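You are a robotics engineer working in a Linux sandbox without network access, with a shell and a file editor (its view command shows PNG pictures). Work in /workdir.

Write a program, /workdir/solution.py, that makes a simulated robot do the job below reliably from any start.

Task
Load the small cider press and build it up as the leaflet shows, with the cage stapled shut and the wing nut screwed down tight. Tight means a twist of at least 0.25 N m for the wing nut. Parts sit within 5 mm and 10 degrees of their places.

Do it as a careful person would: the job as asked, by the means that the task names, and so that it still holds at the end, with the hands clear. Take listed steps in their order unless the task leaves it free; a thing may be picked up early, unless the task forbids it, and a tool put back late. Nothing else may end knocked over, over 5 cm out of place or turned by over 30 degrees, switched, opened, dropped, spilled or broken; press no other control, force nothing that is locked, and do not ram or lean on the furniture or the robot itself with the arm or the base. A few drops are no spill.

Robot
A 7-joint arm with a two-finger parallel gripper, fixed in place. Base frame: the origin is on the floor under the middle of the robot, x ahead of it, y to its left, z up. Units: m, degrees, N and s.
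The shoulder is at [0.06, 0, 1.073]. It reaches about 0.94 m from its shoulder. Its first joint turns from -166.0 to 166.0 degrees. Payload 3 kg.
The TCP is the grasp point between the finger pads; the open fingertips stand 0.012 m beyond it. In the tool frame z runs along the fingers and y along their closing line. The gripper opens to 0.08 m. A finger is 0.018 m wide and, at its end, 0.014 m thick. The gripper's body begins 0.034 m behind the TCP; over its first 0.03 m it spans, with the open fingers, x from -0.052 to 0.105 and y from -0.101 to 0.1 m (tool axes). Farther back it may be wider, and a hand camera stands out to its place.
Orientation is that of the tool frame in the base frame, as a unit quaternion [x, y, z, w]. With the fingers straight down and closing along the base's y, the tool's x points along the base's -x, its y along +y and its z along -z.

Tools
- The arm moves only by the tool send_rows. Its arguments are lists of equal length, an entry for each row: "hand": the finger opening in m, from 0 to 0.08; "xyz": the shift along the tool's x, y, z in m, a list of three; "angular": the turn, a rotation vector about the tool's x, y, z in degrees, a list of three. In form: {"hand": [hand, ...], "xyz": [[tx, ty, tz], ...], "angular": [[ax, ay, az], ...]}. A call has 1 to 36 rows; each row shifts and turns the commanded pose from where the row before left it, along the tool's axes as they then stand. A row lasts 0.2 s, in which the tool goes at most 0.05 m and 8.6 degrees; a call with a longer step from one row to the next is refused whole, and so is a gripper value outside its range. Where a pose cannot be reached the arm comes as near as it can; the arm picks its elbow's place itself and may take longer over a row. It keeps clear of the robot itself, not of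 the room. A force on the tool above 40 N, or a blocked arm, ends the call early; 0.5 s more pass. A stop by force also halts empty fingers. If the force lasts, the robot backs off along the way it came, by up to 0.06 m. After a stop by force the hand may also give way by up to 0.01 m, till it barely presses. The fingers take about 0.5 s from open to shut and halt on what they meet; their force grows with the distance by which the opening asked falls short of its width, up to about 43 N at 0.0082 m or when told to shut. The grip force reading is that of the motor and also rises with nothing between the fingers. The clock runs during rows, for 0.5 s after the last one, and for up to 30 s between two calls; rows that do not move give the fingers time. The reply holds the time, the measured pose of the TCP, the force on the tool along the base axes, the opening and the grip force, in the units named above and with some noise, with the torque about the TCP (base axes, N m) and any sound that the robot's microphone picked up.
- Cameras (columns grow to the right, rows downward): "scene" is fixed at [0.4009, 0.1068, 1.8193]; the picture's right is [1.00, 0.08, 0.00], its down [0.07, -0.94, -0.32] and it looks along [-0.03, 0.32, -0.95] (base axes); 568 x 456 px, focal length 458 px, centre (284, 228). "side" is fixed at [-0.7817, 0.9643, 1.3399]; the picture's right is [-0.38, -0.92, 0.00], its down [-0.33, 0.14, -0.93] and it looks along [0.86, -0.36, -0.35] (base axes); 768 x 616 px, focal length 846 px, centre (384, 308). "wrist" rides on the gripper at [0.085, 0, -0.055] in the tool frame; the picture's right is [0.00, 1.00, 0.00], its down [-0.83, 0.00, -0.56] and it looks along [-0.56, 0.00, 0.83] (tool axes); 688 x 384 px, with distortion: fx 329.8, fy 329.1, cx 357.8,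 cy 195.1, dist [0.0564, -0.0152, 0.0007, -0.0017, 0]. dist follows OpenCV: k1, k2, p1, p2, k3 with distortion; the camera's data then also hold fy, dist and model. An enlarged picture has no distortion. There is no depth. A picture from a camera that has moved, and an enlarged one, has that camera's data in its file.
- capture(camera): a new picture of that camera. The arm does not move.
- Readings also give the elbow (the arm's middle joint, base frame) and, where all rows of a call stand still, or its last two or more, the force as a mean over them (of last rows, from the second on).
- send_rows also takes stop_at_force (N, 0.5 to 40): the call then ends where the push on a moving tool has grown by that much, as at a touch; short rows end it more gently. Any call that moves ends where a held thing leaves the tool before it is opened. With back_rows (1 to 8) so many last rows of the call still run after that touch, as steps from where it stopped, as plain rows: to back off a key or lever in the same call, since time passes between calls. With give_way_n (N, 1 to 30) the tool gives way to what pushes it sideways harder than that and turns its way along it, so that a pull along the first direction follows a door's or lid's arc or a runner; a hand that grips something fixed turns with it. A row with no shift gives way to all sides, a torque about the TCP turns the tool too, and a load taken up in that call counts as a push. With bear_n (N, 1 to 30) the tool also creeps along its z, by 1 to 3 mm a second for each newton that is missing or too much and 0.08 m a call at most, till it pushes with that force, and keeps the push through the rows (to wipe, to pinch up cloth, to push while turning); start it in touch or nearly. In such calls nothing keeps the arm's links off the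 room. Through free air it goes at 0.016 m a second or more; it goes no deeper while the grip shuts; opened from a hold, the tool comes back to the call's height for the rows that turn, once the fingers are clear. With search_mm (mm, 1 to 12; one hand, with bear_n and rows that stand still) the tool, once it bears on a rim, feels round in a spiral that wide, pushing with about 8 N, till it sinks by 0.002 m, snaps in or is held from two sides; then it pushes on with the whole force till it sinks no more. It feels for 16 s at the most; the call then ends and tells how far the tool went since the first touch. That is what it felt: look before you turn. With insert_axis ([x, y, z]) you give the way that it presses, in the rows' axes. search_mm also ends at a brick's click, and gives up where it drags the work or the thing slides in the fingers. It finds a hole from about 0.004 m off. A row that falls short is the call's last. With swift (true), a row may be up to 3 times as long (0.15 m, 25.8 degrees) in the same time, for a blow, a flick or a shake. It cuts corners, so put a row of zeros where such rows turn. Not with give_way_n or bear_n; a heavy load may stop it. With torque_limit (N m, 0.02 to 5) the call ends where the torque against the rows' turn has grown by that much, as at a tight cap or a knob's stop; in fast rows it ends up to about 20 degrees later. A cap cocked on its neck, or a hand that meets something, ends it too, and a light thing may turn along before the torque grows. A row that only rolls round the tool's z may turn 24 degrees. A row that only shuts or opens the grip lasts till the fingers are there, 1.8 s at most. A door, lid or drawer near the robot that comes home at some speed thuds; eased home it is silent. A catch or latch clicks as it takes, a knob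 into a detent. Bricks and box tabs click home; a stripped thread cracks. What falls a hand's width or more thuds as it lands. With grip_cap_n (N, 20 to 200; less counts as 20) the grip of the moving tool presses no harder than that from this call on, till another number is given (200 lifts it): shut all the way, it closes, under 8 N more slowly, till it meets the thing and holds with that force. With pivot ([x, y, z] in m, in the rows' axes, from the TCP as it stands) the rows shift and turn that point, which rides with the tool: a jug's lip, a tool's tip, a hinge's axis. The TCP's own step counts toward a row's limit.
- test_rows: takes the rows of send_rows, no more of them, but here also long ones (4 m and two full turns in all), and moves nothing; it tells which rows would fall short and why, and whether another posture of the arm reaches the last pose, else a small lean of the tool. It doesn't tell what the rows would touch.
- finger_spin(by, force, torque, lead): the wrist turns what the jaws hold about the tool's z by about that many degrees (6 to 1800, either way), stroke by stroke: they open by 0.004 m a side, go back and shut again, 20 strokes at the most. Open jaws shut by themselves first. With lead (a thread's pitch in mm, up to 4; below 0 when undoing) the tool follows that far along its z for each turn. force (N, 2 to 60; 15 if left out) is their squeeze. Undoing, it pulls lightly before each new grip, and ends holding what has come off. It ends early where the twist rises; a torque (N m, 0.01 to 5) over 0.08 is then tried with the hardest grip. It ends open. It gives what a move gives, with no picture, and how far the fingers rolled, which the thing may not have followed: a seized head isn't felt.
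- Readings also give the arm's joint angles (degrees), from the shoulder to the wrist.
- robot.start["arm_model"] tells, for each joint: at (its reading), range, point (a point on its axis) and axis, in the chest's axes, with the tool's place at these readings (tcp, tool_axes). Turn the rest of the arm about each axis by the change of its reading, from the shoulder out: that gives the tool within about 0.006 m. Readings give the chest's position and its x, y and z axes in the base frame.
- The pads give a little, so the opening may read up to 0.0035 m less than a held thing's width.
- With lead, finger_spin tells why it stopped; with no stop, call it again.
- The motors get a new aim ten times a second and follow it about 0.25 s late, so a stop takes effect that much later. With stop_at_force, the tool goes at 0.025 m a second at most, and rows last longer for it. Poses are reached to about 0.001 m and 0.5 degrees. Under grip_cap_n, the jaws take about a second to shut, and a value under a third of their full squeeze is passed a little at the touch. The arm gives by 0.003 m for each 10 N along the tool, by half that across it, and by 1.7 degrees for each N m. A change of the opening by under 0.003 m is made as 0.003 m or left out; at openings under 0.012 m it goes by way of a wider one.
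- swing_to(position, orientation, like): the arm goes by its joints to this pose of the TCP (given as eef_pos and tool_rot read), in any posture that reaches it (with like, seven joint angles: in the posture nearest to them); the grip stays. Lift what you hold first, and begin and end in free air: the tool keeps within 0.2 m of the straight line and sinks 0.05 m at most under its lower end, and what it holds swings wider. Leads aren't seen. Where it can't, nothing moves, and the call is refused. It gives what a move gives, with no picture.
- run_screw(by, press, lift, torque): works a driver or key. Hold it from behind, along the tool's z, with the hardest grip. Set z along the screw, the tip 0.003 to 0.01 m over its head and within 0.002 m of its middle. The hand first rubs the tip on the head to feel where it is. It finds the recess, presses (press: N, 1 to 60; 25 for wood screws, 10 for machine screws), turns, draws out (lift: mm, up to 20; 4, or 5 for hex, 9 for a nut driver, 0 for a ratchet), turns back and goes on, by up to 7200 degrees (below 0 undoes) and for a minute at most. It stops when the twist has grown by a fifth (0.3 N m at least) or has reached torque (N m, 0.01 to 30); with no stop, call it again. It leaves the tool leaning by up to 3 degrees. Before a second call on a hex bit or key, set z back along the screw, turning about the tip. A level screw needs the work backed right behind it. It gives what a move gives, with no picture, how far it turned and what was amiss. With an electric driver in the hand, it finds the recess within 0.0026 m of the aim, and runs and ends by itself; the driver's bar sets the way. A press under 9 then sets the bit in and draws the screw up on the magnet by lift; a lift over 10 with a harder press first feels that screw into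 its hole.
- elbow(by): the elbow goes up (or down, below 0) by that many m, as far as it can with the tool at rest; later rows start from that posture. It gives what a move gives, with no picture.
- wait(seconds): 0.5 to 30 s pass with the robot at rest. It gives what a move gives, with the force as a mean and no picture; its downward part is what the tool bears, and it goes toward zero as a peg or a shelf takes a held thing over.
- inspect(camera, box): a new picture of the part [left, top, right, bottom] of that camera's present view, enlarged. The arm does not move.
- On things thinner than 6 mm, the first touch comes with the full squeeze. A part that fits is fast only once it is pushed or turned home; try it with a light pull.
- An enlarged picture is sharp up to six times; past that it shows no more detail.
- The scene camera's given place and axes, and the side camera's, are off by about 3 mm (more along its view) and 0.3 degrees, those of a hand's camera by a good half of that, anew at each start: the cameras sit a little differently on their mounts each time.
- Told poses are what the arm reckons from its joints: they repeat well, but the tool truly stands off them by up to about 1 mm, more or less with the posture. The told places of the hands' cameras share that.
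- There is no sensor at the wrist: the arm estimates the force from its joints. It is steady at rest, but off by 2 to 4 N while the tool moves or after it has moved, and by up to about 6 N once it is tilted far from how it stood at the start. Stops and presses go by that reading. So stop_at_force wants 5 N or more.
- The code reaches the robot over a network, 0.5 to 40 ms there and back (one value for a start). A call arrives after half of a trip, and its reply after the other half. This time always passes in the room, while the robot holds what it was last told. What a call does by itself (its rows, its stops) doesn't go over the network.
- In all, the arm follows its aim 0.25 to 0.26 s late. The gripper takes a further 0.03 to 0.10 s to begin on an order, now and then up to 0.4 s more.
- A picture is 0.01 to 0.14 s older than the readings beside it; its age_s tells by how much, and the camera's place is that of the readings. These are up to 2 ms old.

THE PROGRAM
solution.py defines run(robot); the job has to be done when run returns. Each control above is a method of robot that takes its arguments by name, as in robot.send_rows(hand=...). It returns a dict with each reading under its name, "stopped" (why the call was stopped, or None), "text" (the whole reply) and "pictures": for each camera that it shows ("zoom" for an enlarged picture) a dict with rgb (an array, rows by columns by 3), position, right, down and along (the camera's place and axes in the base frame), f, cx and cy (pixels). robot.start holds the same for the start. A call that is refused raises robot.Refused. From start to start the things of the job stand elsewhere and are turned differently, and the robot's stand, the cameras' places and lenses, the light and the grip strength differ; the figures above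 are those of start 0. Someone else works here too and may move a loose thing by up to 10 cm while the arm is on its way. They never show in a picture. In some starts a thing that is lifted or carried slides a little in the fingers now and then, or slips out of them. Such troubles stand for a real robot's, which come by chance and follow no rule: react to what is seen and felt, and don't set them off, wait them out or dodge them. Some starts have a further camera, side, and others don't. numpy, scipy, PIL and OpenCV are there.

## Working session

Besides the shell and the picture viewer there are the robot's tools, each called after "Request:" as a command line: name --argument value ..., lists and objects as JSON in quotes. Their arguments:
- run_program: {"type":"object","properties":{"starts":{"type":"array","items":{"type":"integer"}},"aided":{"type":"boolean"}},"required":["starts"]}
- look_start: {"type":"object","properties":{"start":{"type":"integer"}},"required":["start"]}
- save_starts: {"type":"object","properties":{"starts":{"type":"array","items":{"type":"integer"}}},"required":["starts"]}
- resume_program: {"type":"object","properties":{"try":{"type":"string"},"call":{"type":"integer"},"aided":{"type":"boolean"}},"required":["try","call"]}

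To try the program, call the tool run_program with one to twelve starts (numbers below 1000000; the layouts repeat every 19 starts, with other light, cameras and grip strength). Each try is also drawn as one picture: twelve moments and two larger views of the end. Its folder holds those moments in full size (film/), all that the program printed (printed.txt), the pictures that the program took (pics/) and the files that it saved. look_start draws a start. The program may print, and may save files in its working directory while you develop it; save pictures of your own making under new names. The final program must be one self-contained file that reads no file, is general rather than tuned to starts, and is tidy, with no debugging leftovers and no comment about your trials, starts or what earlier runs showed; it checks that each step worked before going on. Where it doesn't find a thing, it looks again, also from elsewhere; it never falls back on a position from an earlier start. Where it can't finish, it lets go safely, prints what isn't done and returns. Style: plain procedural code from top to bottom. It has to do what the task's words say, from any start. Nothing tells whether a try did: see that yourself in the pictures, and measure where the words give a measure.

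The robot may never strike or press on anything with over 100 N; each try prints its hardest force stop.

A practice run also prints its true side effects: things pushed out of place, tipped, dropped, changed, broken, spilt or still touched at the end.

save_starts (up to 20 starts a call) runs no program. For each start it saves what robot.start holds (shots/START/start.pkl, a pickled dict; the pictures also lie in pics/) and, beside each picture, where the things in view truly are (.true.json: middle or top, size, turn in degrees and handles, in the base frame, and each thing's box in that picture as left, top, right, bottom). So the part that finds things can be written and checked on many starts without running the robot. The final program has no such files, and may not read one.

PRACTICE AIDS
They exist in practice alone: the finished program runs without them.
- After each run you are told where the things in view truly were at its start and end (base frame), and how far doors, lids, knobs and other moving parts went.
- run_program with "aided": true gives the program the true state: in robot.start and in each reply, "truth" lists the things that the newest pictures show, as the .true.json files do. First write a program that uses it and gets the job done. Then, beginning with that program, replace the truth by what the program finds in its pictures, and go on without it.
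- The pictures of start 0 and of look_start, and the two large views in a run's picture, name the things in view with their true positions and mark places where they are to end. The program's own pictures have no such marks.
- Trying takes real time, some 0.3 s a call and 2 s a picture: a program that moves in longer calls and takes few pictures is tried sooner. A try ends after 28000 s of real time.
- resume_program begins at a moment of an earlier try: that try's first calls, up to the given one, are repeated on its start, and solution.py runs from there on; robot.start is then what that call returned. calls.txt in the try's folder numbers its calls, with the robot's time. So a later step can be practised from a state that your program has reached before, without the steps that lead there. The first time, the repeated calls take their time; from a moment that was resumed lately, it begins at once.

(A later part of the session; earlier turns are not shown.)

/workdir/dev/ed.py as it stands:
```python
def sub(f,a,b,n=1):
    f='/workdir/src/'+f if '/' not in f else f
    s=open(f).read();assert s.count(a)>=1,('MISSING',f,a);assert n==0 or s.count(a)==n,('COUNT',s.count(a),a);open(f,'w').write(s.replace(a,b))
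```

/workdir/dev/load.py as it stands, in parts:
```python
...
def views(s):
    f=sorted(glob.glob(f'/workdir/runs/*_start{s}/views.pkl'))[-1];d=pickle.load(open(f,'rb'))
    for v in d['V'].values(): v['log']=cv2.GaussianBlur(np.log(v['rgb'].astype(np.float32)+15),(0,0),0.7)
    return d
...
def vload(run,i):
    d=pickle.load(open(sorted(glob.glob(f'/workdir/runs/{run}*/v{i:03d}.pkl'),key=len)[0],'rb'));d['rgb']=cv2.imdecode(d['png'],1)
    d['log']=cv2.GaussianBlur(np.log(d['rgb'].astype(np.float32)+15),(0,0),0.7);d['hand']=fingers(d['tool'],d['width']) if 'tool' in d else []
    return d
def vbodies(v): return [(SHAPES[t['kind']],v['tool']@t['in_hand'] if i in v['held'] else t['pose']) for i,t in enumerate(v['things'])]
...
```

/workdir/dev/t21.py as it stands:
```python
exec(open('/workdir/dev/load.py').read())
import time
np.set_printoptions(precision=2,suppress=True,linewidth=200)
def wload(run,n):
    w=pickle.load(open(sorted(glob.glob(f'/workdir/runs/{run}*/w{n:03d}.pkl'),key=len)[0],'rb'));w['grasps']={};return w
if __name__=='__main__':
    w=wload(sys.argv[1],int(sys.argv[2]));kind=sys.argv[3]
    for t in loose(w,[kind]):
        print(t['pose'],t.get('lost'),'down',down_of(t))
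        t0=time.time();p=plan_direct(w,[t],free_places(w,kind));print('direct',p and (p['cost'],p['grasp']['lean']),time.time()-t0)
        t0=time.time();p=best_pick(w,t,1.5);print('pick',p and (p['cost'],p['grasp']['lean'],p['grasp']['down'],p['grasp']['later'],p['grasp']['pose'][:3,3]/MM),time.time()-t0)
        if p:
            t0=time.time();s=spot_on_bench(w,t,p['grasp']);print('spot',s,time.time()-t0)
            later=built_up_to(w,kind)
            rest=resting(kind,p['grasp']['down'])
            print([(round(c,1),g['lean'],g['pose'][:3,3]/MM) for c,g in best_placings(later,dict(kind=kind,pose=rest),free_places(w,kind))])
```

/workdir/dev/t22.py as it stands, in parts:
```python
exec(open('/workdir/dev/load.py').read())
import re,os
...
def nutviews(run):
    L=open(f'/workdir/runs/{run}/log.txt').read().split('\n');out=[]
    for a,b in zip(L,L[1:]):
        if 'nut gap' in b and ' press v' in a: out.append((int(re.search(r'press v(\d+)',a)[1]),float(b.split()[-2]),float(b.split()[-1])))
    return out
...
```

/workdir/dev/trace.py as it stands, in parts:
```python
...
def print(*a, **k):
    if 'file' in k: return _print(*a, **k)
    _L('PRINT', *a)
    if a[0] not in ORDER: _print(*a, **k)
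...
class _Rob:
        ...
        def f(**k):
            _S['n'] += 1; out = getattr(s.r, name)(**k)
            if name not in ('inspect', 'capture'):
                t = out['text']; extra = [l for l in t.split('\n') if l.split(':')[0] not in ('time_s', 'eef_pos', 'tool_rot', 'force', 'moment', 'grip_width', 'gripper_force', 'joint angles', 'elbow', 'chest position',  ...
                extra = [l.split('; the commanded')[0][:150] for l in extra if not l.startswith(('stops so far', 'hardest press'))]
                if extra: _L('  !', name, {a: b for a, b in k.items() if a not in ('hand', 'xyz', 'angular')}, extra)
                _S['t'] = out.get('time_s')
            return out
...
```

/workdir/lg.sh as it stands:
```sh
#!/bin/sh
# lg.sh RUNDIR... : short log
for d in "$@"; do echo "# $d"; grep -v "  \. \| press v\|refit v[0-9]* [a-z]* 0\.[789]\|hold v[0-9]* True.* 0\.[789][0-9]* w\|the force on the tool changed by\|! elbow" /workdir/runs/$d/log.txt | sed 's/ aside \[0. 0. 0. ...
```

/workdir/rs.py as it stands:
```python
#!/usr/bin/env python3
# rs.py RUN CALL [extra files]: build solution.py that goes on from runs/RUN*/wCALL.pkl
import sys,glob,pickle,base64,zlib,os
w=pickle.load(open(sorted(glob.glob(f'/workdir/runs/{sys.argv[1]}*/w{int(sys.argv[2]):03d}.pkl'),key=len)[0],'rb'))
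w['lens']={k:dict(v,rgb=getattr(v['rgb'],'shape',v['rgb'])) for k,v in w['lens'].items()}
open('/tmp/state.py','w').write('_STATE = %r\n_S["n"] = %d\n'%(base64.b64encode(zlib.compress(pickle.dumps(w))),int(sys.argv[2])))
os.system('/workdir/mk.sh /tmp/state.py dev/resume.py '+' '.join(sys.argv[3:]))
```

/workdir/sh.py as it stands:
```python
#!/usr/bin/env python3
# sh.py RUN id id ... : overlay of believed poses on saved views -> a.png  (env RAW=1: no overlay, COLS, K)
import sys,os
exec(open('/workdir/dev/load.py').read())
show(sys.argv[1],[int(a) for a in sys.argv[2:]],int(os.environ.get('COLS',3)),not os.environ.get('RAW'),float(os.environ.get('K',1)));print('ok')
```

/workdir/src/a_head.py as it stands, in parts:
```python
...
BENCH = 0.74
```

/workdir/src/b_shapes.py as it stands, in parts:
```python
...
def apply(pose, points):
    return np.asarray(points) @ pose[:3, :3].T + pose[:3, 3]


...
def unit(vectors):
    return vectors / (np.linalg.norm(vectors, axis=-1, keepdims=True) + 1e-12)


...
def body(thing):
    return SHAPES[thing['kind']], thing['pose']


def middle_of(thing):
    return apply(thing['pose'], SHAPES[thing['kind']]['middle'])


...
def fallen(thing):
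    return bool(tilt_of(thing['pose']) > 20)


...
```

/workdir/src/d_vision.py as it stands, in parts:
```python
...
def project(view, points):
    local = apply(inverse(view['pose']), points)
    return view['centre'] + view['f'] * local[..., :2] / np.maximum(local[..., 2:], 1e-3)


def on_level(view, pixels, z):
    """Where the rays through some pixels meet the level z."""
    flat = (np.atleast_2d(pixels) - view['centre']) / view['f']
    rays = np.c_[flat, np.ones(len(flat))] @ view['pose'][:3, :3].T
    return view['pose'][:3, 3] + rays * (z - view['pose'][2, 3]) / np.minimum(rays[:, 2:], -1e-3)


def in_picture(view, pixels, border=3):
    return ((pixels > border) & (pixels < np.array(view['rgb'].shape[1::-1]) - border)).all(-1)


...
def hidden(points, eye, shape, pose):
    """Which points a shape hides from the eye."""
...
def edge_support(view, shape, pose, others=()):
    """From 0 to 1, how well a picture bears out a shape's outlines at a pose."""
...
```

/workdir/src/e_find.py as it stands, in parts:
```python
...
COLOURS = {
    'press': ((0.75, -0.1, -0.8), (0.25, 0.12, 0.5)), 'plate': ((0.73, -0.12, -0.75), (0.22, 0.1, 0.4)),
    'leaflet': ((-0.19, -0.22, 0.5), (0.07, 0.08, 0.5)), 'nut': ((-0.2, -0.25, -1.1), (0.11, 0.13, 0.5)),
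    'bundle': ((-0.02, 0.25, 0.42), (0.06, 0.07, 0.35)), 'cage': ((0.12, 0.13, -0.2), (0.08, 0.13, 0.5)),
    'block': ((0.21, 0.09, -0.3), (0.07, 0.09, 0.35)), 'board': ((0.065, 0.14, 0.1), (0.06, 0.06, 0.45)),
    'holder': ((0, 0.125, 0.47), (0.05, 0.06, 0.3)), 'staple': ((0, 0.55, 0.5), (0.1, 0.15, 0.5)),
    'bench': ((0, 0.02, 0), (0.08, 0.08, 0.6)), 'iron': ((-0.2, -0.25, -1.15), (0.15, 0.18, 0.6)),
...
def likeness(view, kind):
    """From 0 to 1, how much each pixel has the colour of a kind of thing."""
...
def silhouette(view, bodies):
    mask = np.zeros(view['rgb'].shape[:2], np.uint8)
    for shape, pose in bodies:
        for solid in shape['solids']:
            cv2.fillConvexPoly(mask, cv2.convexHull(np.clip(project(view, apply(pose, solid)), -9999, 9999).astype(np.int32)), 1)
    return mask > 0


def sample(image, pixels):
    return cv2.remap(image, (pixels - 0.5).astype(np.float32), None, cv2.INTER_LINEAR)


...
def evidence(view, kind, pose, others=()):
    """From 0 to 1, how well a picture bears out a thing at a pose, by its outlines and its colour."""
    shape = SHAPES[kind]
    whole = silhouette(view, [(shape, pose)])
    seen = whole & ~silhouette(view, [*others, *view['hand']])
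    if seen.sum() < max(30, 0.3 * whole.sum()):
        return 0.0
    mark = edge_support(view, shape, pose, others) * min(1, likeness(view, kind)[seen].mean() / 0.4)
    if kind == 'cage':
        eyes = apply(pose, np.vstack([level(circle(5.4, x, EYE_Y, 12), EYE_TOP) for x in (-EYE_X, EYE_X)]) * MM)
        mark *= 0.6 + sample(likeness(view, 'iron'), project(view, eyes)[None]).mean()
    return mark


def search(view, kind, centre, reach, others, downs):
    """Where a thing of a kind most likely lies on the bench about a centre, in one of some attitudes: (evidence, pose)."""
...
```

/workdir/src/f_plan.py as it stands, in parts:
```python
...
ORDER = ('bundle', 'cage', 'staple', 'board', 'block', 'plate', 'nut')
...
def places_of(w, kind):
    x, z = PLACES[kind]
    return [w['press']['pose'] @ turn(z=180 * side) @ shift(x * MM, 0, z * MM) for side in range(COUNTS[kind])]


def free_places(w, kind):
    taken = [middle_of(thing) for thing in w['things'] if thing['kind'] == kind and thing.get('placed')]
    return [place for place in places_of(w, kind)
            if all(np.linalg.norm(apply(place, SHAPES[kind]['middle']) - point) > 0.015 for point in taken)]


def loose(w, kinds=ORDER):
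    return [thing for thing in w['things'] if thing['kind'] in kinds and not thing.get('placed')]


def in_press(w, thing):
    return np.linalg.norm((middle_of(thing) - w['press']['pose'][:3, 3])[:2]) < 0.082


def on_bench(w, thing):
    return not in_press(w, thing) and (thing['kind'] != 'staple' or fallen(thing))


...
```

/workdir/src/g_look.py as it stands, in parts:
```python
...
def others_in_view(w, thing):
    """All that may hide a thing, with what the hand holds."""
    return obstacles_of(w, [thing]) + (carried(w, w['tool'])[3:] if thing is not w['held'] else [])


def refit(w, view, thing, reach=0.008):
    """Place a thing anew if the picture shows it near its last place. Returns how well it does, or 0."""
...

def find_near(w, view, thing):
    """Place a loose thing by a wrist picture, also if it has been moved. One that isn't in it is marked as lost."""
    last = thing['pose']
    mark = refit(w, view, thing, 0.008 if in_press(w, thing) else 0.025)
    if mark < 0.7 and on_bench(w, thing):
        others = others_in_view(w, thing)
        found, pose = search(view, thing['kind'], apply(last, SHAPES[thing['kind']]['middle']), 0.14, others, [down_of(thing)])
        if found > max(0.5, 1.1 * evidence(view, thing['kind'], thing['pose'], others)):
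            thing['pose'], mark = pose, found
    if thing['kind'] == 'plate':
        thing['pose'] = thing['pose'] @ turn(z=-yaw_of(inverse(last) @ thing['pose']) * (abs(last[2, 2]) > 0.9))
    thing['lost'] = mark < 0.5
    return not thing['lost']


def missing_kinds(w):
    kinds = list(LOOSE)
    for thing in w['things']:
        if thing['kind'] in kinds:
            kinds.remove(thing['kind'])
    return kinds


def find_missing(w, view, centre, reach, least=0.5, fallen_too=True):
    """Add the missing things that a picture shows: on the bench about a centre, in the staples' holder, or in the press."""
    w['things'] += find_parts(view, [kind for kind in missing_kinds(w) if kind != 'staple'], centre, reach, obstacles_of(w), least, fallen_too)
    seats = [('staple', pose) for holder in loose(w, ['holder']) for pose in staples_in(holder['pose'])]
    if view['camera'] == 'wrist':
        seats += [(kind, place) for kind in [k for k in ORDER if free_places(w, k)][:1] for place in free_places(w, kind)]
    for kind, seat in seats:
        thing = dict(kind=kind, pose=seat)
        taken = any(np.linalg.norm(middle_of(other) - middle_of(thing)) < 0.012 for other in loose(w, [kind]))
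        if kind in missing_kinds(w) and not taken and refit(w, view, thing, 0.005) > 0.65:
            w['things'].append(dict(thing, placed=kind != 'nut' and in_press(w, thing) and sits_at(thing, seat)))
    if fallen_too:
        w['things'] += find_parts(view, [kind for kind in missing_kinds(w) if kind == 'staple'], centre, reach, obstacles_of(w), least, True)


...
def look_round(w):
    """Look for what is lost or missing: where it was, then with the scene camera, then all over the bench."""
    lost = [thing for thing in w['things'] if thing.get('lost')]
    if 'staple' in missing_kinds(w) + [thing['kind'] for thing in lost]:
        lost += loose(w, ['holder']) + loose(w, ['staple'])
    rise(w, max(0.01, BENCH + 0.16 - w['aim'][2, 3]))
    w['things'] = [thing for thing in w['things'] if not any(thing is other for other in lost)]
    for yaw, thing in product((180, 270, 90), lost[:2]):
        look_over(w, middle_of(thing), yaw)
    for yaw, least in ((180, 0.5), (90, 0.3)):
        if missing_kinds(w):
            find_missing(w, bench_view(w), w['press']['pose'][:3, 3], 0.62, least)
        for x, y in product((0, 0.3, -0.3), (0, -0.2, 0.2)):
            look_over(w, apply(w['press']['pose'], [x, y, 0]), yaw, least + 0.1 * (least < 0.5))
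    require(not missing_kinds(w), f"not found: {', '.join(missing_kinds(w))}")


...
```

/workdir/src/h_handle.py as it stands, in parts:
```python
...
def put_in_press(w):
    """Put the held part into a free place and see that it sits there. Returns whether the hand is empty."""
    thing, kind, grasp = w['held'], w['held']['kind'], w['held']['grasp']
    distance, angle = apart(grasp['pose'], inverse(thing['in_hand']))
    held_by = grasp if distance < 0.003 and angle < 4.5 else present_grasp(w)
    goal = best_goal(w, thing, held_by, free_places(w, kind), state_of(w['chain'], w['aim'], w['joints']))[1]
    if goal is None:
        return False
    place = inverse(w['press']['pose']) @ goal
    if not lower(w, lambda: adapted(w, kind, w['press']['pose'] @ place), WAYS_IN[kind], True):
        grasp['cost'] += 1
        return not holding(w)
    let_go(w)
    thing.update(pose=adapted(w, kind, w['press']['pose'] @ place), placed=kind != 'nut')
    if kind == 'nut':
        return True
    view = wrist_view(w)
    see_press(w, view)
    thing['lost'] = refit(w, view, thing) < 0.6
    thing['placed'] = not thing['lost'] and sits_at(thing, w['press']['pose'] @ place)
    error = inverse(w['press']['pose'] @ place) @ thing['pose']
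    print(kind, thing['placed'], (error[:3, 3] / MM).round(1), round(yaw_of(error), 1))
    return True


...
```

View /workdir/a.png

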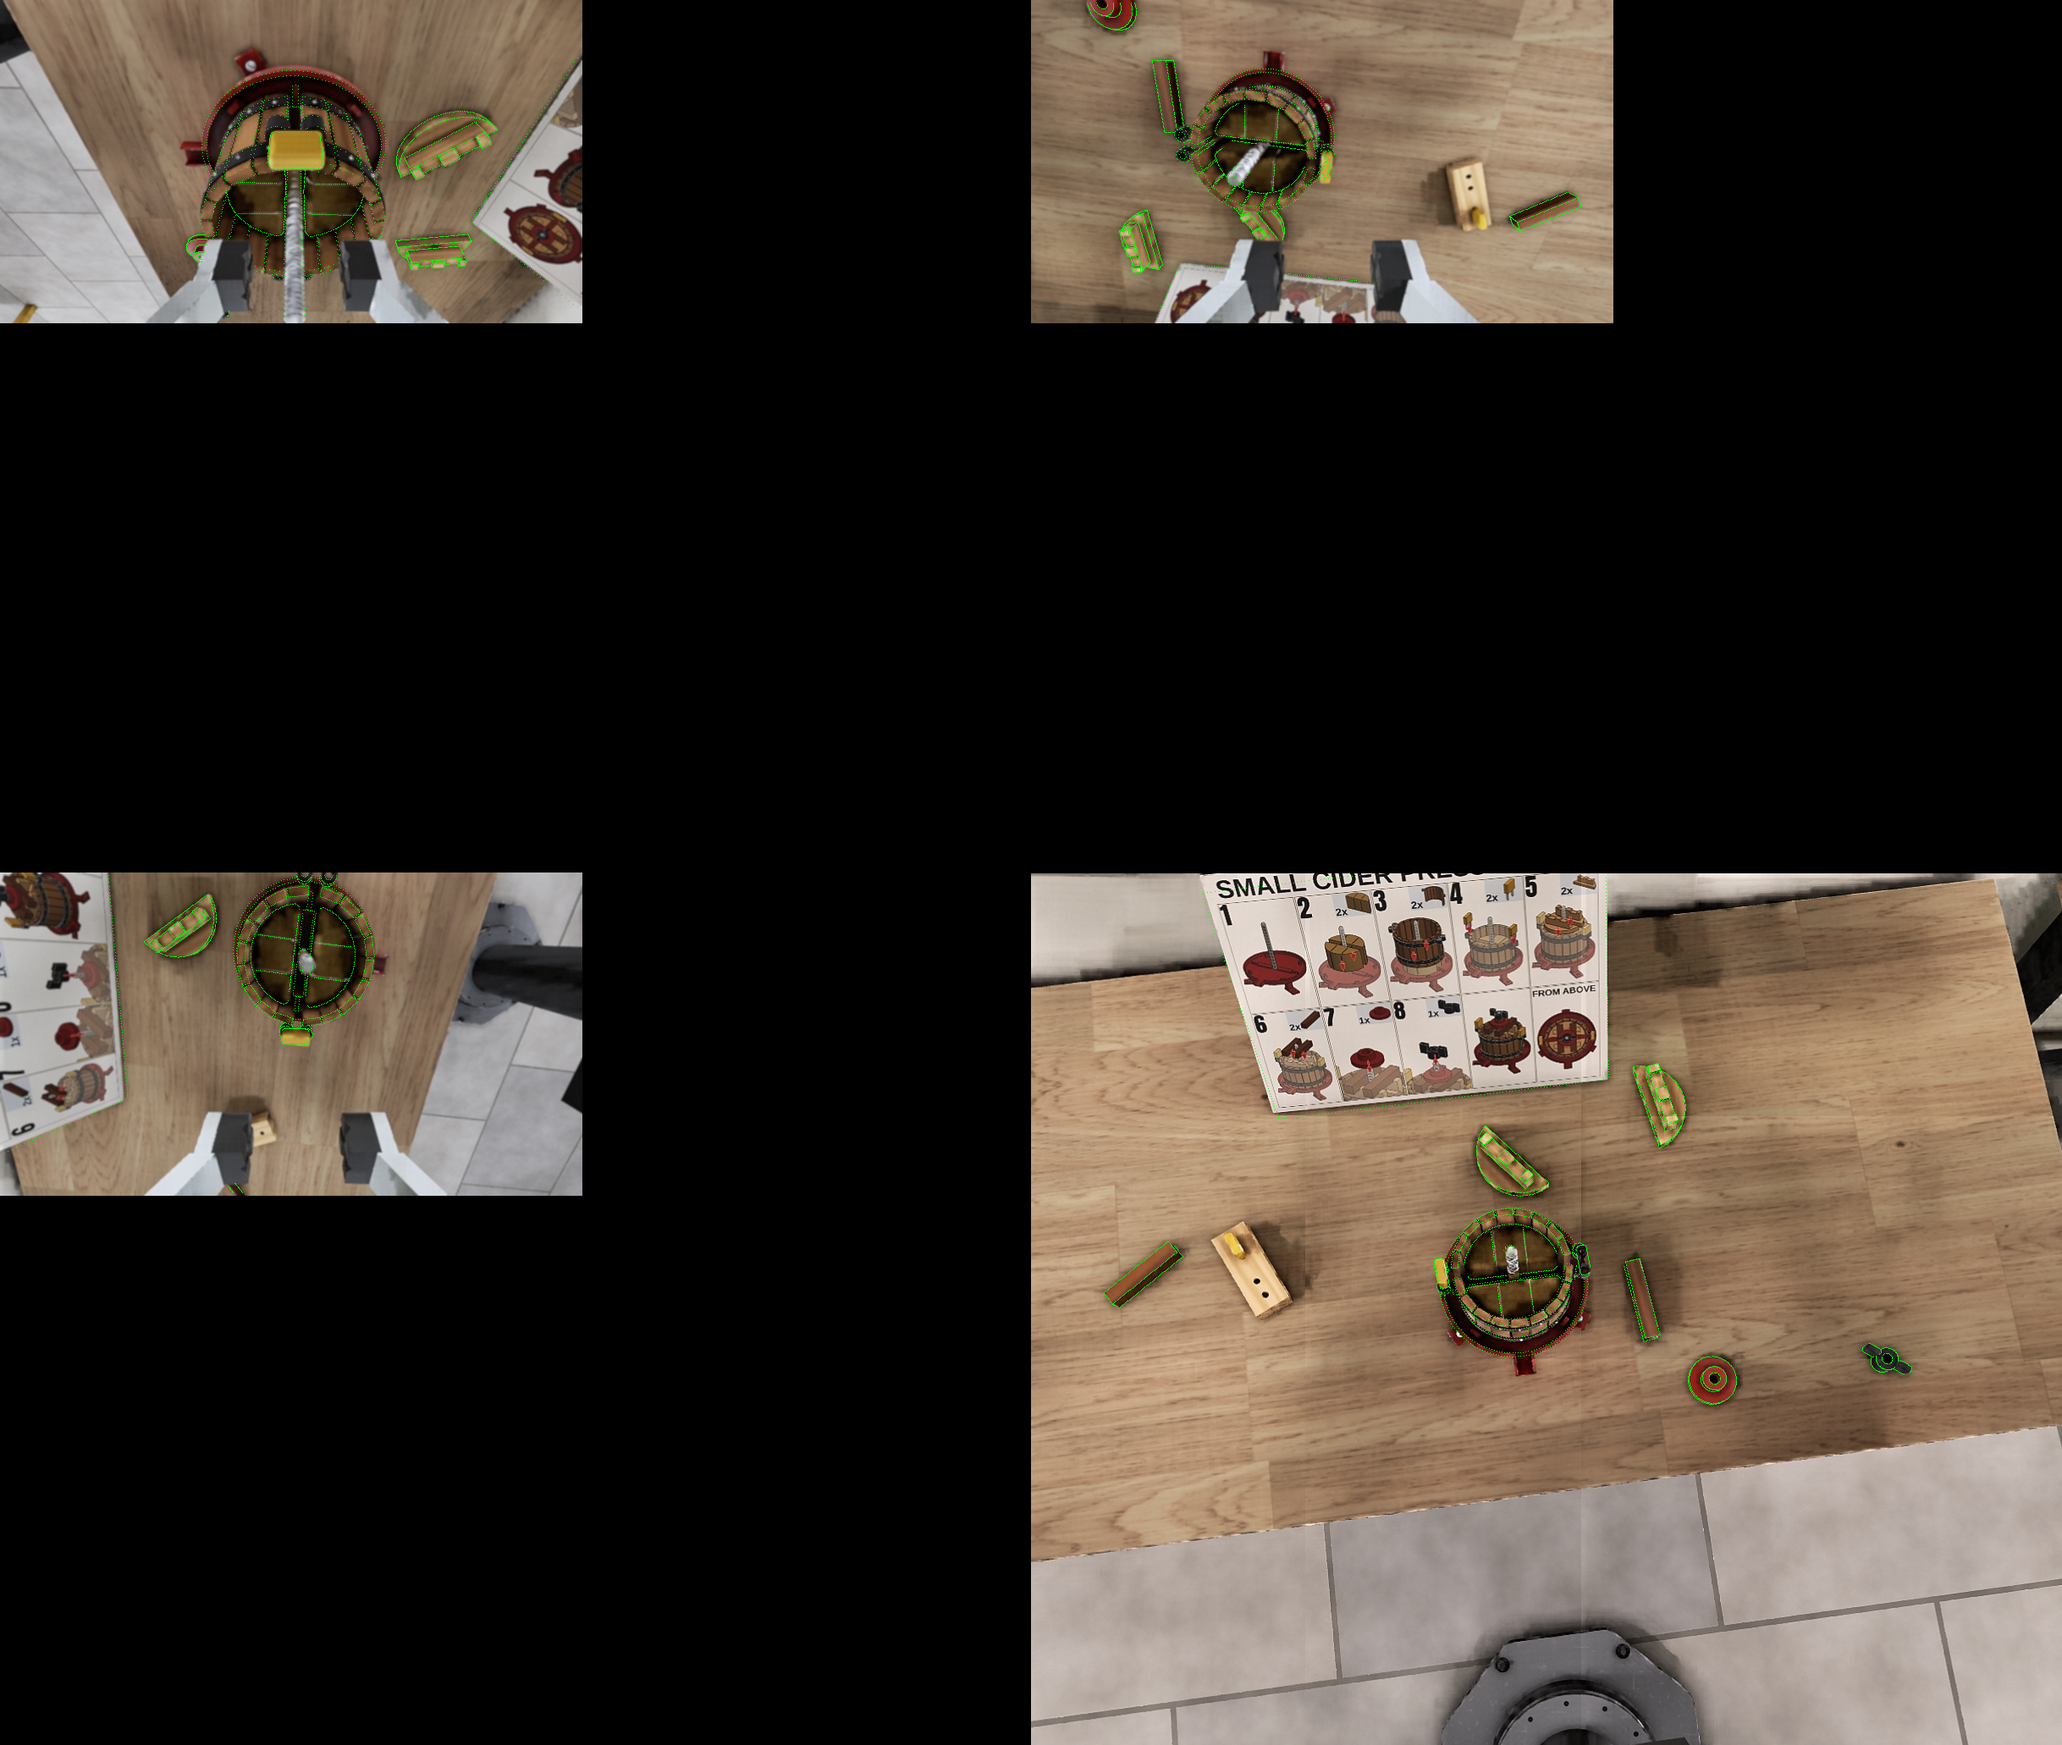

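```bash
cd /workdir && cat > dev/t23.py <<'E'
exec(open('/workdir/dev/load.py').read())
import re,os,collections
R=collections.defaultdict(list)
for run in sorted(os.listdir('/workdir/runs')):
    if run<'027' or not os.path.exists(f'/workdir/runs/{run}/log.txt'): continue
    L=open(f'/workdir/runs/{run}/log.txt').read().split('\n')
    for a,b in zip(L,L[1:]):
        m=re.search(r'refit v(\d+) (\w+)',a)
        if m and re.search(r'PRINT \w+ (True|False)',b):
            v=vload(run,int(m[1]));kind=m[2];T=v['things']
            w=dict(things=T,press=T[0],held=None,tool=v['tool'],width=v['width'],opening=v['width'])
            P=[t for t in T if t['kind']==kind and t.get('placed')]
            t=min(P,key=lambda t:np.linalg.norm((middle_of(t)-v['tool'][:3,3])[:2]))
            def test(t):
                mark=refit(w,v,t,.005);o=others_in_view(w,t);sil=silhouette(v,[body(t)])&~silhouette(v,o+v['hand'])
                own=silhouette(v,[body(t)])
                return mark,evidence(v,t['kind'],t['pose'],o),likeness(v,t['kind'])[own].mean() if own.any() else 0
            R[kind,True].append(test(t))
            F=free_places(w,kind) or [p for k in ORDER[ORDER.index(kind)+1:][:1] for p in places_of(w,k)]
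            k2=kind if free_places(w,kind) else ORDER[ORDER.index(kind)+1]
            for p in F: R[k2,False].append(test(dict(kind=k2,pose=p)))
for (k,ok),r in sorted(R.items()):
    print(k,ok,len(r),*[np.percentile(c,[0,5,50] if ok else [50,95,100]).round(2) for c in np.array(r).T])
E
export OMP_NUM_THREADS=1 OPENBLAS_NUM_THREADS=1; time python3 dev/t23.py
```

```text
block False 26 [0.46 0.53 0.54] [0. 0. 0.] [0.07 0.09 0.1 ]
block True 19 [0.68 0.76 0.88] [0. 0. 0.] [0.29 0.29 0.51]
board False 33 [0.45 0.55 0.56] [0. 0. 0.] [0.02 0.05 0.34]
board True 19 [0.7  0.74 0.86] [0. 0. 0.] [0.22 0.23 0.28]
bundle False 18 [0.46 0.49 0.49] [0. 0. 0.] [0. 0. 0.]
bundle True 37 [0.77 0.78 0.88] [0. 0. 0.] [0.31 0.4  0.54]
cage False 56 [0. 0. 0.] [0.08 0.12 0.16] [0.14 0.22 0.27]
cage True 30 [0.66 0.73 0.86] [0. 0. 0.] [0.35 0.36 0.5 ]
nut False 9 [0. 0. 0.] [0. 0. 0.] [0.01 0.02 0.02]
plate False 9 [0. 0. 0.] [0. 0. 0.] [0.   0.01 0.01]
plate True 9 [0.66 0.67 0.79] [0. 0. 0.] [0.42 0.43 0.46]
staple False 36 [0.48 0.64 0.67] [0. 0. 0.] [0.   0.   0.01]
staple True 23 [0.58 0.68 0.83] [0. 0. 0.] [0.06 0.27 0.43]
real	0m47.708s
user	0m46.971s
sys	0m0.145s
```

```bash
cd /workdir && cat > dev/t24.py <<'E'
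exec(open('/workdir/dev/load.py').read())
import re,os,collections
np.set_printoptions(precision=2,suppress=True,linewidth=200)
R=collections.defaultdict(list)
for run in sorted(os.listdir('/workdir/runs')):
    if run<'021' or not os.path.exists(f'/workdir/runs/{run}/log.txt'): continue
    ids=[int(f[-7:-4]) for f in sorted(glob.glob(f'/workdir/runs/{run}/v[0-9]*.pkl'))]
    for i in ids[:4]+ids[4:60:3]:
        v=vload(run,i);B=vbodies(v)
        if len(B)<3: continue
        likeness(v,'bench');eye=v['pose'][:3,3]
        for j,t in enumerate(v['things']):
            if t['kind'] in('press','leaflet') or t.get('placed') and t['kind']!='staple' or j in v['held']: continue
            d=np.linalg.norm(middle_of(t)-eye)
            own=silhouette(v,[B[j]])
            if own.sum()<150 or d>.4 and v['camera']=='wrist' or not in_picture(v,project(v,middle_of(t)),20): continue
            seen=own&~silhouette(v,[b for k,b in enumerate(B) if k!=j and not (t['kind']=='staple' and k<len(B) and v['things'][k]['kind'] in('holder','cage','press','bundle'))]+v['hand'])
            if seen.sum()>.6*own.sum() and edge_support(v,*B[j],B[:j]+B[j+1:])>.45:
                R[t['kind'],v['camera']].append([*np.median(v['tones'][seen],0),likeness(v,t['kind'])[seen].mean()])
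for k,r in sorted(R.items()):
    print(k,len(r),*[np.percentile(c,[3,50,97]) for c in np.array(r).T],COLOURS[k[0]])
E
export OMP_NUM_THREADS=1 OPENBLAS_NUM_THREADS=1; time python3 dev/t24.py
```

```text
('block', 'scene') 10 [0.17 0.22 0.28] [0.02 0.08 0.17] [-0.68 -0.44 -0.31] [0.31 0.39 0.68] ((0.21, 0.09, -0.3), (0.07, 0.09, 0.35))
('block', 'wrist') 101 [0.08 0.21 0.31] [-0.09  0.02  0.19] [-1.07 -0.45 -0.11] [0.02 0.29 0.56] ((0.21, 0.09, -0.3), (0.07, 0.09, 0.35))
('board', 'scene') 10 [0.06 0.09 0.11] [0.12 0.13 0.15] [-0.26 -0.11  0.09] [0.39 0.53 0.58] ((0.065, 0.14, 0.1), (0.06, 0.06, 0.45))
('board', 'wrist') 149 [0.06 0.09 0.13] [0.11 0.14 0.18] [-0.39 -0.04  0.13] [0.32 0.52 0.65] ((0.065, 0.14, 0.1), (0.06, 0.06, 0.45))
('bundle', 'scene') 8 [-0.02 -0.01  0.05] [0.21 0.22 0.28] [0.1  0.21 0.27] [0.25 0.46 0.54] ((-0.02, 0.25, 0.42), (0.06, 0.07, 0.35))
('bundle', 'wrist') 53 [-0.02  0.01  0.04] [0.21 0.26 0.28] [0.04 0.21 0.34] [0.3  0.53 0.67] ((-0.02, 0.25, 0.42), (0.06, 0.07, 0.35))
('cage', 'scene') 8 [0.09 0.15 0.18] [0.01 0.12 0.22] [-0.59 -0.43 -0.31] [0.35 0.38 0.57] ((0.12, 0.13, -0.2), (0.08, 0.13, 0.5))
('cage', 'wrist') 64 [0.12 0.15 0.2 ] [0.07 0.15 0.28] [-0.72 -0.36 -0.07] [0.21 0.44 0.62] ((0.12, 0.13, -0.2), (0.08, 0.13, 0.5))
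('holder', 'scene') 4 [0.   0.02 0.05] [0.11 0.13 0.14] [0.18 0.24 0.3 ] [0.27 0.29 0.3 ] ((0, 0.125, 0.47), (0.05, 0.06, 0.3))
('holder', 'wrist') 56 [-0.03  0.04  0.08] [0.04 0.11 0.15] [-0.16  0.21  0.36] [0.15 0.25 0.5 ] ((0, 0.125, 0.47), (0.05, 0.06, 0.3))
('nut', 'scene') 5 [-0.16 -0.15 -0.14] [-0.25 -0.23 -0.21] [-1.07 -1.04 -1.  ] [0.52 0.56 0.66] ((-0.2, -0.25, -1.1), (0.11, 0.13, 0.5))
('nut', 'wrist') 37 [-0.18 -0.16 -0.13] [-0.28 -0.24 -0.21] [-1.48 -1.01 -0.77] [0.46 0.57 0.68] ((-0.2, -0.25, -1.1), (0.11, 0.13, 0.5))
('plate', 'scene') 5 [0.71 0.8  0.86] [-0.12 -0.1  -0.06] [-1.06 -0.93 -0.85] [0.39 0.46 0.55] ((0.73, -0.12, -0.75), (0.22, 0.1, 0.4))
('plate', 'wrist') 24 [0.39 0.63 0.81] [-0.24 -0.13 -0.08] [-0.95 -0.74 -0.38] [0.17 0.32 0.58] ((0.73, -0.12, -0.75), (0.22, 0.1, 0.4))
('staple', 'scene') 2 [-0.    0.    0.01] [0.57 0.59 0.61] [0.26 0.27 0.28] [0.35 0.45 0.55] ((0, 0.55, 0.5), (0.1, 0.15, 0.5))
('staple', 'wrist') 144 [-0.03  0.07  0.14] [0.18 0.62 0.84] [-0.68  0.09  0.4 ] [0.06 0.3  0.54] ((0, 0.55, 0.5), (0.1, 0.15, 0.5))
real	0m25.385s
user	0m24.325s
sys	0m0.669s
```

```bash
cd /workdir && python3 - <<'E'
import sys; sys.path.insert(0,'/workdir/dev')
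from ed import sub
sub('e_find.py',"""    whole = silhouette(view, [(shape, pose)])
    seen = whole & ~silhouette(view, [*others, *view['hand']])
    if seen.sum() < max(30, 0.3 * whole.sum()):
        return 0.0
    mark = edge_support(view, shape, pose, others) * min(1, likeness(view, kind)[seen].mean() / 0.4)
""","""    pixels, eye = np.argwhere(silhouette(view, [(shape, pose)]).T) + 0.5, view['pose'][:3, 3]
    pixels = pixels[::1 + len(pixels) // 400]
    distance = np.linalg.norm(apply(pose, shape['middle']) - eye) - 0.4 * shape['radius']
    points = eye + distance * unit(on_level(view, pixels, BENCH) - eye)
    seen = ~np.any([hidden(points, eye, *other) for other in [*others, *view['hand']]] + [np.zeros(len(points))], axis=0)
    if seen.sum() < max(30, 0.3 * len(seen)):
        return 0.0
    mark = edge_support(view, shape, pose, others) * min(1, sample(likeness(view, kind), pixels[None, seen]).mean() / 0.4)
""")
sub('e_find.py',"'block': ((0.21, 0.09, -0.3), (0.07, 0.09, 0.35))","'block': ((0.21, 0.07, -0.38), (0.075, 0.1, 0.4))")
sub('e_find.py',"'holder': ((0, 0.125, 0.47), (0.05, 0.06, 0.3)), 'staple': ((0, 0.55, 0.5), (0.1, 0.15, 0.5))","'holder': ((0.02, 0.12, 0.37), (0.055, 0.06, 0.3)), 'staple': ((0.05, 0.63, 0.15), (0.11, 0.2, 0.6))")
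E
export OMP_NUM_THREADS=1 OPENBLAS_NUM_THREADS=1; python3 dev/t23.py; cat dev/t18.py
```

```text
block False 26 [0.46 0.53 0.54] [0.11 0.13 0.15] [0.09 0.12 0.13]
block True 19 [0.68 0.76 0.88] [0.68 0.76 0.87] [0.35 0.37 0.63]
board False 33 [0.45 0.55 0.56] [0.01 0.03 0.04] [0.02 0.05 0.34]
board True 19 [0.7  0.74 0.86] [0.42 0.48 0.58] [0.22 0.23 0.28]
bundle False 18 [0.46 0.49 0.49] [0. 0. 0.] [0. 0. 0.]
bundle True 37 [0.77 0.78 0.88] [0.61 0.77 0.88] [0.31 0.4  0.54]
cage False 56 [0. 0. 0.] [0.06 0.1  0.12] [0.14 0.22 0.27]
cage True 30 [0.66 0.73 0.86] [0.4  0.53 0.9 ] [0.35 0.36 0.5 ]
nut False 9 [0. 0. 0.] [0.   0.01 0.01] [0.01 0.02 0.02]
plate False 9 [0. 0. 0.] [0.   0.01 0.01] [0.   0.01 0.01]
plate True 9 [0.66 0.67 0.79] [0.66 0.67 0.79] [0.42 0.43 0.46]
staple False 36 [0.48 0.64 0.67] [0.   0.02 0.03] [0.   0.01 0.02]
staple True 23 [0.58 0.68 0.83] [0.21 0.59 0.83] [0.09 0.5  0.58]
# survey detector on every saved scene mosaic
exec(open('/workdir/dev/load.py').read())
import time,re,multiprocessing as mp
cv2.setNumThreads(1)
def one(job):
    name,s=job;t0=time.time();T=truth(s%19) if s<19 else None
    v=views(s)['V']['scene'] if name=='old' else vload(name,1);v.setdefault('hand',[]);v.setdefault('camera','scene');ch=arm_chain(start(s%19))
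    P=find_press(v,ch,on_level(v,v['centre'],BENCH)[0],0.5);m,Lf=find_leaflet(v,P)
    others=[(SHAPES['press'],P),(SHAPES['leaflet'],Lf)];line=f"{name} {s} |"
    F=find_parts(v,list(LOOSE[:-2]),P[:3,3],.62,others)
    for f in F:
        kind,p=f['kind'],f['pose'];S=SYMMETRY.get(kind,360)
        e=min((np.linalg.norm(middle_of(t)-middle_of(f)),abs((yaw_of(inverse(t['pose'])@p)+S/2)%S-S/2)) for t in truth(s%19) if t['kind']==kind)
        mk=evidence(v,kind,p,others+[body(g) for g in F if g is not f])
        if mk<.55 or e[0]>.014 or e[1]>6: line+=f" {kind[:2]}{mk:.2f}"+('' if e[0]<.014 and e[1]<6 else f"!!{e[0]:.3f},{e[1]:.0f}")
    print(line,len(F),f'{time.time()-t0:.0f}s',flush=True)
jobs=[('old',s) for s in range(19)] if len(sys.argv)<2 else [(d.split('/')[-1],int(d.split('start')[-1])) for a in sys.argv[1:] for d in sorted(glob.glob(f'/workdir/runs/{a}*'))]
with mp.Pool(2) as p:p.map(one,jobs,1)
```

```bash
cd /workdir && python3 - <<'E'
import sys; sys.path.insert(0,'/workdir/dev')
from ed import sub
sub('g_look.py','''def find_near(w, view, thing):''','''def shows(w, view, thing, least):
    """Whether a picture shows a thing, in shape and colour, close to where it is thought to be. It is placed anew if so."""
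    return bool(refit(w, view, thing)) and evidence(view, thing['kind'], thing['pose'], others_in_view(w, thing)) > least


def find_near(w, view, thing):''')
sub('g_look.py',"not taken and refit(w, view, thing, 0.005) > 0.65:","not taken and shows(w, view, thing, 0.35):")
sub('g_look.py',"""    thing['lost'] = mark < 0.5
    return not thing['lost']""","""    thing['lost'] = not mark or evidence(view, thing['kind'], thing['pose'], others) < 0.2
    if thing['lost'] and thing['kind'] == 'staple' and not (fallen(thing) or in_press(w, thing)):
        for other in loose(w, ['holder', 'staple']):
            other['lost'] = True
    return not thing['lost']""")
sub('g_look.py',"""    last = thing['pose']
    mark = refit(w, view, thing, 0.008 if in_press(w, thing) else 0.025)
    if mark < 0.7 and on_bench(w, thing):
        others = others_in_view(w, thing)
""","""    last, others = thing['pose'], others_in_view(w, thing)
    mark = refit(w, view, thing, 0.008 if in_press(w, thing) else 0.025)
    if mark < 0.7 and on_bench(w, thing):
""")
sub('g_look.py',"""    if 'staple' in missing_kinds(w) + [thing['kind'] for thing in lost]:
        lost += loose(w, ['holder']) + loose(w, ['staple'])
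""","")
sub('g_look.py',"""    if fallen_too:
        w['things'] +=""","""    if fallen_too and 'holder' not in missing_kinds(w):
        w['things'] +=""")
sub('h_handle.py',"    thing['lost'] = refit(w, view, thing) < 0.6\n","    thing['lost'] = not shows(w, view, thing, 0.18)\n")
sub('/workdir/dev/t18.py',"P[:3,3],.62,others)","P[:3,3],.62,others,.3,False)")
sub('/workdir/dev/t18.py',"mp.Pool(2)","mp.Pool(1)")
E
export OMP_NUM_THREADS=1 OPENBLAS_NUM_THREADS=1; python3 dev/t18.py 032 027
```

```text
032_start20 20 | bo0.71!!0.015,0 bl0.85!!0.016,0 ho0.45!!0.016,0 11 14s
032_start22 22 | 11 11s
032_start23 23 | 11 11s
032_start24 24 | 11 11s
032_start27 27 | 11 11s
032_start30 30 | ho0.48 11 17s
032_start31 31 | 11 11s
032_start33 33 | 11 11s
032_start34 34 | ho0.47 11 19s
032_start35 35 | 11 11s
032_start36 36 | 11 11s
032_start37 37 | 11 11s
027_start19 19 | 11 14s
027_start21 21 | 11 10s
027_start25 25 | bu0.48 11 17s
027_start26 26 | 11 11s
027_start28 28 | bl0.50 11 12s
027_start29 29 | 11 10s
```

```bash
cd /workdir && python3 - <<'E'
import sys; sys.path.insert(0,'/workdir/dev')
from ed import sub
sub('e_find.py',"""    mark = edge_support(view, shape, pose, others) * min(1, sample(likeness(view, kind), pixels[None, seen]).mean() / 0.4)
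""","""    colour = sample(likeness(view, kind), pixels[None, seen]).mean() / (0.3 if kind == 'holder' else 0.4)
    mark = edge_support(view, shape, pose, others) * min(1, colour)
""")
E
export OMP_NUM_THREADS=1 OPENBLAS_NUM_THREADS=1; cp runs/032_start24/w079.pkl /tmp/; python3 dev/t21.py 032_start24 79 cage; ./rs.py 032_start24 76
```

```text
[[ 0.96 -0.29  0.    0.43]
 [ 0.29  0.96 -0.    0.56]
 [-0.    0.    1.    0.74]
 [ 0.    0.    0.    1.  ]] None down [ 0. -0. -1.]
direct (np.float64(2.6821318045426823), 60) 2.398425817489624
pick (np.float64(0.0), 0, (0, 0, -1), 0, array([ 0. , 61.2, 86. ])) 0.012227296829223633
spot [[ 0.92  0.39  0.    0.41]
 [-0.39  0.92 -0.    0.6 ]
 [-0.    0.    1.    0.74]
 [ 0.    0.    0.    1.  ]] 1.1548378467559814
[(np.float64(0.7), 52, array([ 0. , 61.2, 86. ])), (np.float64(0.7), 52, array([ 0. , 61.2, 86. ])), (np.float64(1.4), 45, array([ 0. , 61.2, 86. ])), (np.float64(1.4), 45, array([ 0. , 61.2, 86. ]))]
[[ 0.74 -0.   -0.68  0.11]
 [ 0.68 -0.    0.74  0.63]
 [-0.   -1.    0.    0.8 ]
 [ 0.    0.    0.    1.  ]] None down [ 0.  1. -0.]
direct None 1.433730125427246
pick (np.float64(1.3862081888718387), -38, (0, 0, -1), 0, array([-59.58,  13.98,  38.  ])) 0.047719717025756836
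spot [[ 0.63 -0.78  0.    0.06]
 [ 0.78  0.63  0.    0.58]
 [-0.    0.    1.    0.74]
 [ 0.    0.    0.    1.  ]] 0.7943086624145508
[(np.float64(0.7), 52, array([ 0. , 61.2, 86. ])), (np.float64(0.7), 52, array([ 0. , 61.2, 86. ])), (np.float64(1.4), 45, array([ 0. , 61.2, 86. ])), (np.float64(1.4), 45, array([ 0. , 61.2, 86. ]))]
1965 solution.py
```

Request:
resume_program --try "032_start24" --call 76

```text
start 24: the program ran to its end; ended at 1461 s after 301 calls; force stops 0; side effects: none; picture: runs/033_start24/film.png
truly, at the start (base frame, m): pulp bundle middle [0.146, 0.365, 0.771], turned 172.0 degrees; cage half middle [0.075, 0.587, 0.786], turned 30.0 degrees; cage staple middle [-0.133, 0.478, 0.767], turned 2.0 degrees; half-moon board middle [0.252, 0.677, 0.758], turned 32.0 degrees; press block middle [0.021, 0.447, 0.75], turned -140.0 degrees; pulp bundle middle [0.611, 0.338, 0.771], turned 4.0 degrees; cage half middle [0.421, 0.592, 0.786], turned 17.0 degrees; cage staple middle [-0.135, 0.534, 0.767], turned 2.0 degrees; half-moon board middle [0.479, 0.479, 0.758], turned 164.0 degrees; press block middle [0.408, 0.359, 0.75], turned 18.0 degrees; pressure plate middle [0.676, 0.618, 0.75], turned 118.0 degrees; wing nut middle [0.609, 0.471, 0.755], turned -45.0 degrees
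truly, at the end (base frame, m): pulp bundle middle [0.25, 0.466, 0.815], turned 179.0 degrees; cage half middle [0.161, 0.697, 0.794], turned -125.0 degrees; cage staple middle [-0.133, 0.478, 0.767], turned 2.0 degrees; half-moon board middle [0.271, 0.691, 0.758], turned 31.0 degrees; press block middle [0.021, 0.447, 0.75], turned -140.0 degrees; pulp bundle middle [0.247, 0.529, 0.815], turned 0.0 degrees; cage half middle [0.154, 0.693, 0.773], turned 151.0 degrees; cage staple middle [-0.135, 0.534, 0.767], turned 2.0 degrees; half-moon board middle [0.479, 0.479, 0.758], turned 164.0 degrees; press block middle [0.408, 0.359, 0.75], turned 18.0 degrees; pressure plate middle [0.676, 0.618, 0.75], turned 118.0 degrees; wing nut middle [0.609, 0.471, 0.755], turned -45.0 degrees; leaflet middle [0.303, 0.855, 0.873], turned 1.0 degrees
Not done: a cage is not in its place
```

```bash
cd /workdir && W=150 ./lg.sh 033_start24 | grep -v "found v[0-9]* \[\]" | head -60
```

```text
# 033_start24
76 == look round ['cage'] t None
79 found v1 [('cage', [0.075, 0.663, 0.771], 43, None)]
79 == pick cage [0.422, 0.592, 0.786] at [52. 33. 86.] lean 60 cost 2.7
95 cage down -0.0
100 cage True [ 0.3  0.2 -0. ] 0.0
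100 == pick cage [0.075, 0.663, 0.771] at [-60.  14.  38.] lean -38 cost 1.4
113 == bench [0.06 0.58]
120 cage down -1.3
124 refit v11 cage 0 [-0.  0.  0.] [0. 0. 0.]
124 == look round ['cage']
128 refit v12 cage 0.46 [-3.6 -5.7 -0. ] [-0.   0.   4.6]
130 refit v13 cage 0.54 [-0.4  3.3 -0. ] [ 0.  -0.  -5.3]
132 refit v14 cage 0.53 [-4.6 -7.5  0. ] [ 0.  -0.  -7.4]
157 refit v16 cage 0 [ 0. -0.  0.] [ 0. -0. -0.]
159 refit v17 cage 0.56 [-5.3 -1.  -0. ] [-0.   0.   4.6]
161 refit v18 cage 0 [ 0. -0.  0.] [ 0. -0. -0.]
163 refit v19 cage 0 [ 0. -0.  0.] [ 0. -0. -0.]
165 refit v20 cage 0 [ 0. -0.  0.] [ 0. -0. -0.]
167 refit v21 cage 0 [ 0. -0.  0.] [ 0. -0. -0.]
169 refit v22 cage 0 [ 0. -0.  0.] [ 0. -0. -0.]
171 refit v23 cage 0 [ 0. -0.  0.] [ 0. -0. -0.]
173 refit v24 cage 0 [ 0. -0.  0.] [ 0. -0. -0.]
191 found v25 [('cage', [0.167, 0.696, 0.786], 54, None)]
191 == pick cage [0.167, 0.696, 0.786] at [ 0. 61. 86.] lean 0 cost 0.0
198 refit v26 cage 0.51 [11.7  8.5 -0. ] [ 0.   0.  -3.8]
199 == pick cage [0.168, 0.712, 0.786] at [ 0. 61. 86.] lean 45 cost 3.8
206 refit v27 cage 0.53 [-15.9   1.7  -0. ] [ 0.  -0.  -5.8]
207 == pick cage [0.159, 0.704, 0.786] at [ 0. 61. 86.] lean 45 cost 3.3
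210 refit v28 cage 0.56 [-0.3 -0.4 -0. ] [0.  0.  3.9]
212 refit v29 cage 0.49 [ 4.9 -7.3 -0. ] [ 0.  -0.   1.2]
214 == pick cage [0.166, 0.7, 0.786] at [ 0. 61. 86.] lean 45 cost 3.8
217 refit v30 cage 0.56 [ 0.4 -9.7  0. ] [ 0.  -0.   6.4]
218 == pick cage [0.166, 0.68, 0.786] at [-20.  58.  86.] lean 52 cost 3.6
223 refit v31 cage 0.48 [0.4 0.8 0. ] [ 0.  -0.  -1.8]
225 refit v32 cage 0.48 [ 0.9 -0.1  0. ] [-0.   0.  -0.1]
228 == pick cage [0.166, 0.682, 0.786] at [ 0. 61. 86.] lean 0 cost 0.0
236 refit v33 cage 0 [0. 0. 0.] [-0. -0.  0.]
237 == look round ['cage']
243 refit v34 cage 0 [ 0. -0.  0.] [ 0. -0. -0.]
245 refit v35 cage 0 [ 0. -0.  0.] [ 0. -0. -0.]
247 found v36 [('cage', [0.168, 0.703, 0.786], 36, None)]
247 == pick cage [0.168, 0.703, 0.786] at [ 0. 61. 86.] lean 45 cost 3.2
250 refit v37 cage 0.52 [7.8 1.9 0. ] [-0.   0.   3.7]
252 refit v38 cage 0.49 [ 4.1  1.7 -0. ] [0.  0.  0.8]
254 == look round ['cage']
257 refit v39 cage 0 [ 0. -0.  0.] [ 0. -0. -0.]
261 refit v40 cage 0.48 [4.1 0.1 0. ] [-0.   0.   3.7]
265 found v41 [('cage', [0.171, 0.708, 0.786], 36, None)]
265 == pick cage [0.171, 0.708, 0.786] at [ 0. 61. 86.] lean 45 cost 3.2
268 refit v42 cage 0.54 [-0.7  0.6 -0. ] [ 0.  -0.  -0.8]
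270 refit v43 cage 0.48 [ 4.5  0.6 -0. ] [ 0.   0.  -0.2]
272 == look round ['cage']
275 refit v44 cage 0 [ 0. -0.  0.] [ 0. -0. -0.]
279 refit v45 cage 0 [ 0. -0.  0.] [ 0. -0. -0.]
283 refit v46 cage 0 [ 0. -0.  0.] [ 0. -0. -0.]
307 refit v48 cage 0 [ 0. -0.  0.] [ 0. -0. -0.]
309 refit v49 cage 0 [ 0. -0.  0.] [ 0. -0. -0.]
311 refit v50 cage 0 [ 0. -0.  0.] [ 0. -0. -0.]
313 refit v51 cage 0 [ 0. -0.  0.] [ 0. -0. -0.]
```

```bash
cd /workdir && sed -n '/^\[100 .*== pick/,/^\[125 /p' runs/033_start24/log.txt | cut -c1-150 | sed 's/F \[.*\] w/w/'; COLS=3 python3 sh.py 033 5 8 9 10 11 12
```

```text
[100 180s] == pick cage [0.075, 0.663, 0.771] at [-60.  14.  38.] lean -38 skew (0, 0) cost 1.4 aside [0. 0. 0.] t 165.5
[102 190s]   . 48 rows err [-0.5 -0.3 -1.5] 0.5 z 118.8 w 0.0133 q [  82   47   25   85  -44   88 -187]
[105 192s]   . elbow [  82   47   25   85  -44   88 -187] [  98   43    3   86  -31   81 -193] [0.1 0.  0.4] [ 0.1 -0.1  0.2]
[106 193s]   . 1 rows err [ 0.3 -0.1 -0.3] 0.2 z 120.0 w 0.0224 q [  98   43    3   86  -31   81 -193]
[107 194s] refit v7 cage 0.75 [-0.7 -0.  -0.9] [-0.  -0.4 -0. ]
[108 196s]   . 10 rows err [-0.3  0.5  0.2] 0.1 z 78.5 w 0.0224 q [  98   47    4   86  -32   78 -192]
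[109 198s] refit v8 cage 0.78 [ 0.7 -0.  -0.7] [-0.  0. -0.]
[110 199s]   . 6 rows err [-0.3 -0.1  0.2] 0.0 z 50.5 w 0.0224 q [  99   50    2   86  -32   76 -191]
[111 200s]   . 1 rows err [0.1 0.3 1.8] 0.6 z 52.1 w 0.0101 q [  99   50    2   86  -32   76 -191]
[112 203s]   . 7 rows err [-0.5 -0.2 -0.3] 0.2 z 83.0 w 0.0098 q [  98   46    3   86  -32   78 -192]
[113 204s] hold v9 True [ 0.5  0.1 -1.5] [ 1.9 -0.3 -1.2] 0.86 w 0.0098
[113 204s] == bench [0.06 0.58]
[115 225s]   . 49 rows err [-0.8 -0.3 -0. ] 0.5 z 58.8 w 0.0098 q [107  27 -16 134 131  42  26]
[117 229s]   . elbow [107  27 -16 134 131  42  26] [ 86  27   4 132 131  35  18] [-0.4  0.2  0.1] [-0.3  0.1  0.1]
[118 229s] hold v10 True [-0.6 -0.2 -0.7] [ 0.6  0.4 -0. ] 0.9 w 0.0098
[119 232s]   . 5 rows err [ 0.2 -0.   0. ] 0.2 z 42.9 w 0.0098 q [ 86  29   4 131 133  35  16]
[120 234s]   . 4 rows err [-0.2  0.6  1.7] 0.3 z 35.6 w 0.0098 q [ 86  30   4 130 134  36  15]
[120 234s] PRINT cage down -1.3
[121 237s]   . 1 rows err [-0.2  0.5  1.7] 0.3 z 35.6 w 0.0136 q [ 86  30   4 130 134  36  15]
[122 238s]   . 5 rows err [ 0.5 -0.5 -0.3] 0.3 z 58.6 w 0.014 q [ 86  27   5 132 132  34  17]
[123 241s]   . 3 rows err [-0.1 -0.4 -1. ] 0.1 z 102.9 w 0.0136 q [ 85  20   7 134 128  31  24]
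[124 242s] refit v11 cage 0 [-0.  0.  0.] [0. 0. 0.]
[124 250s] == look round ['cage'] t 211.4
[125 263s]   . 5 rows err [-0.3  0.3 -0.9] 0.2 z 128.0 w 0.0136 q [ 84  16   8 136 125  29  28]
ok
```

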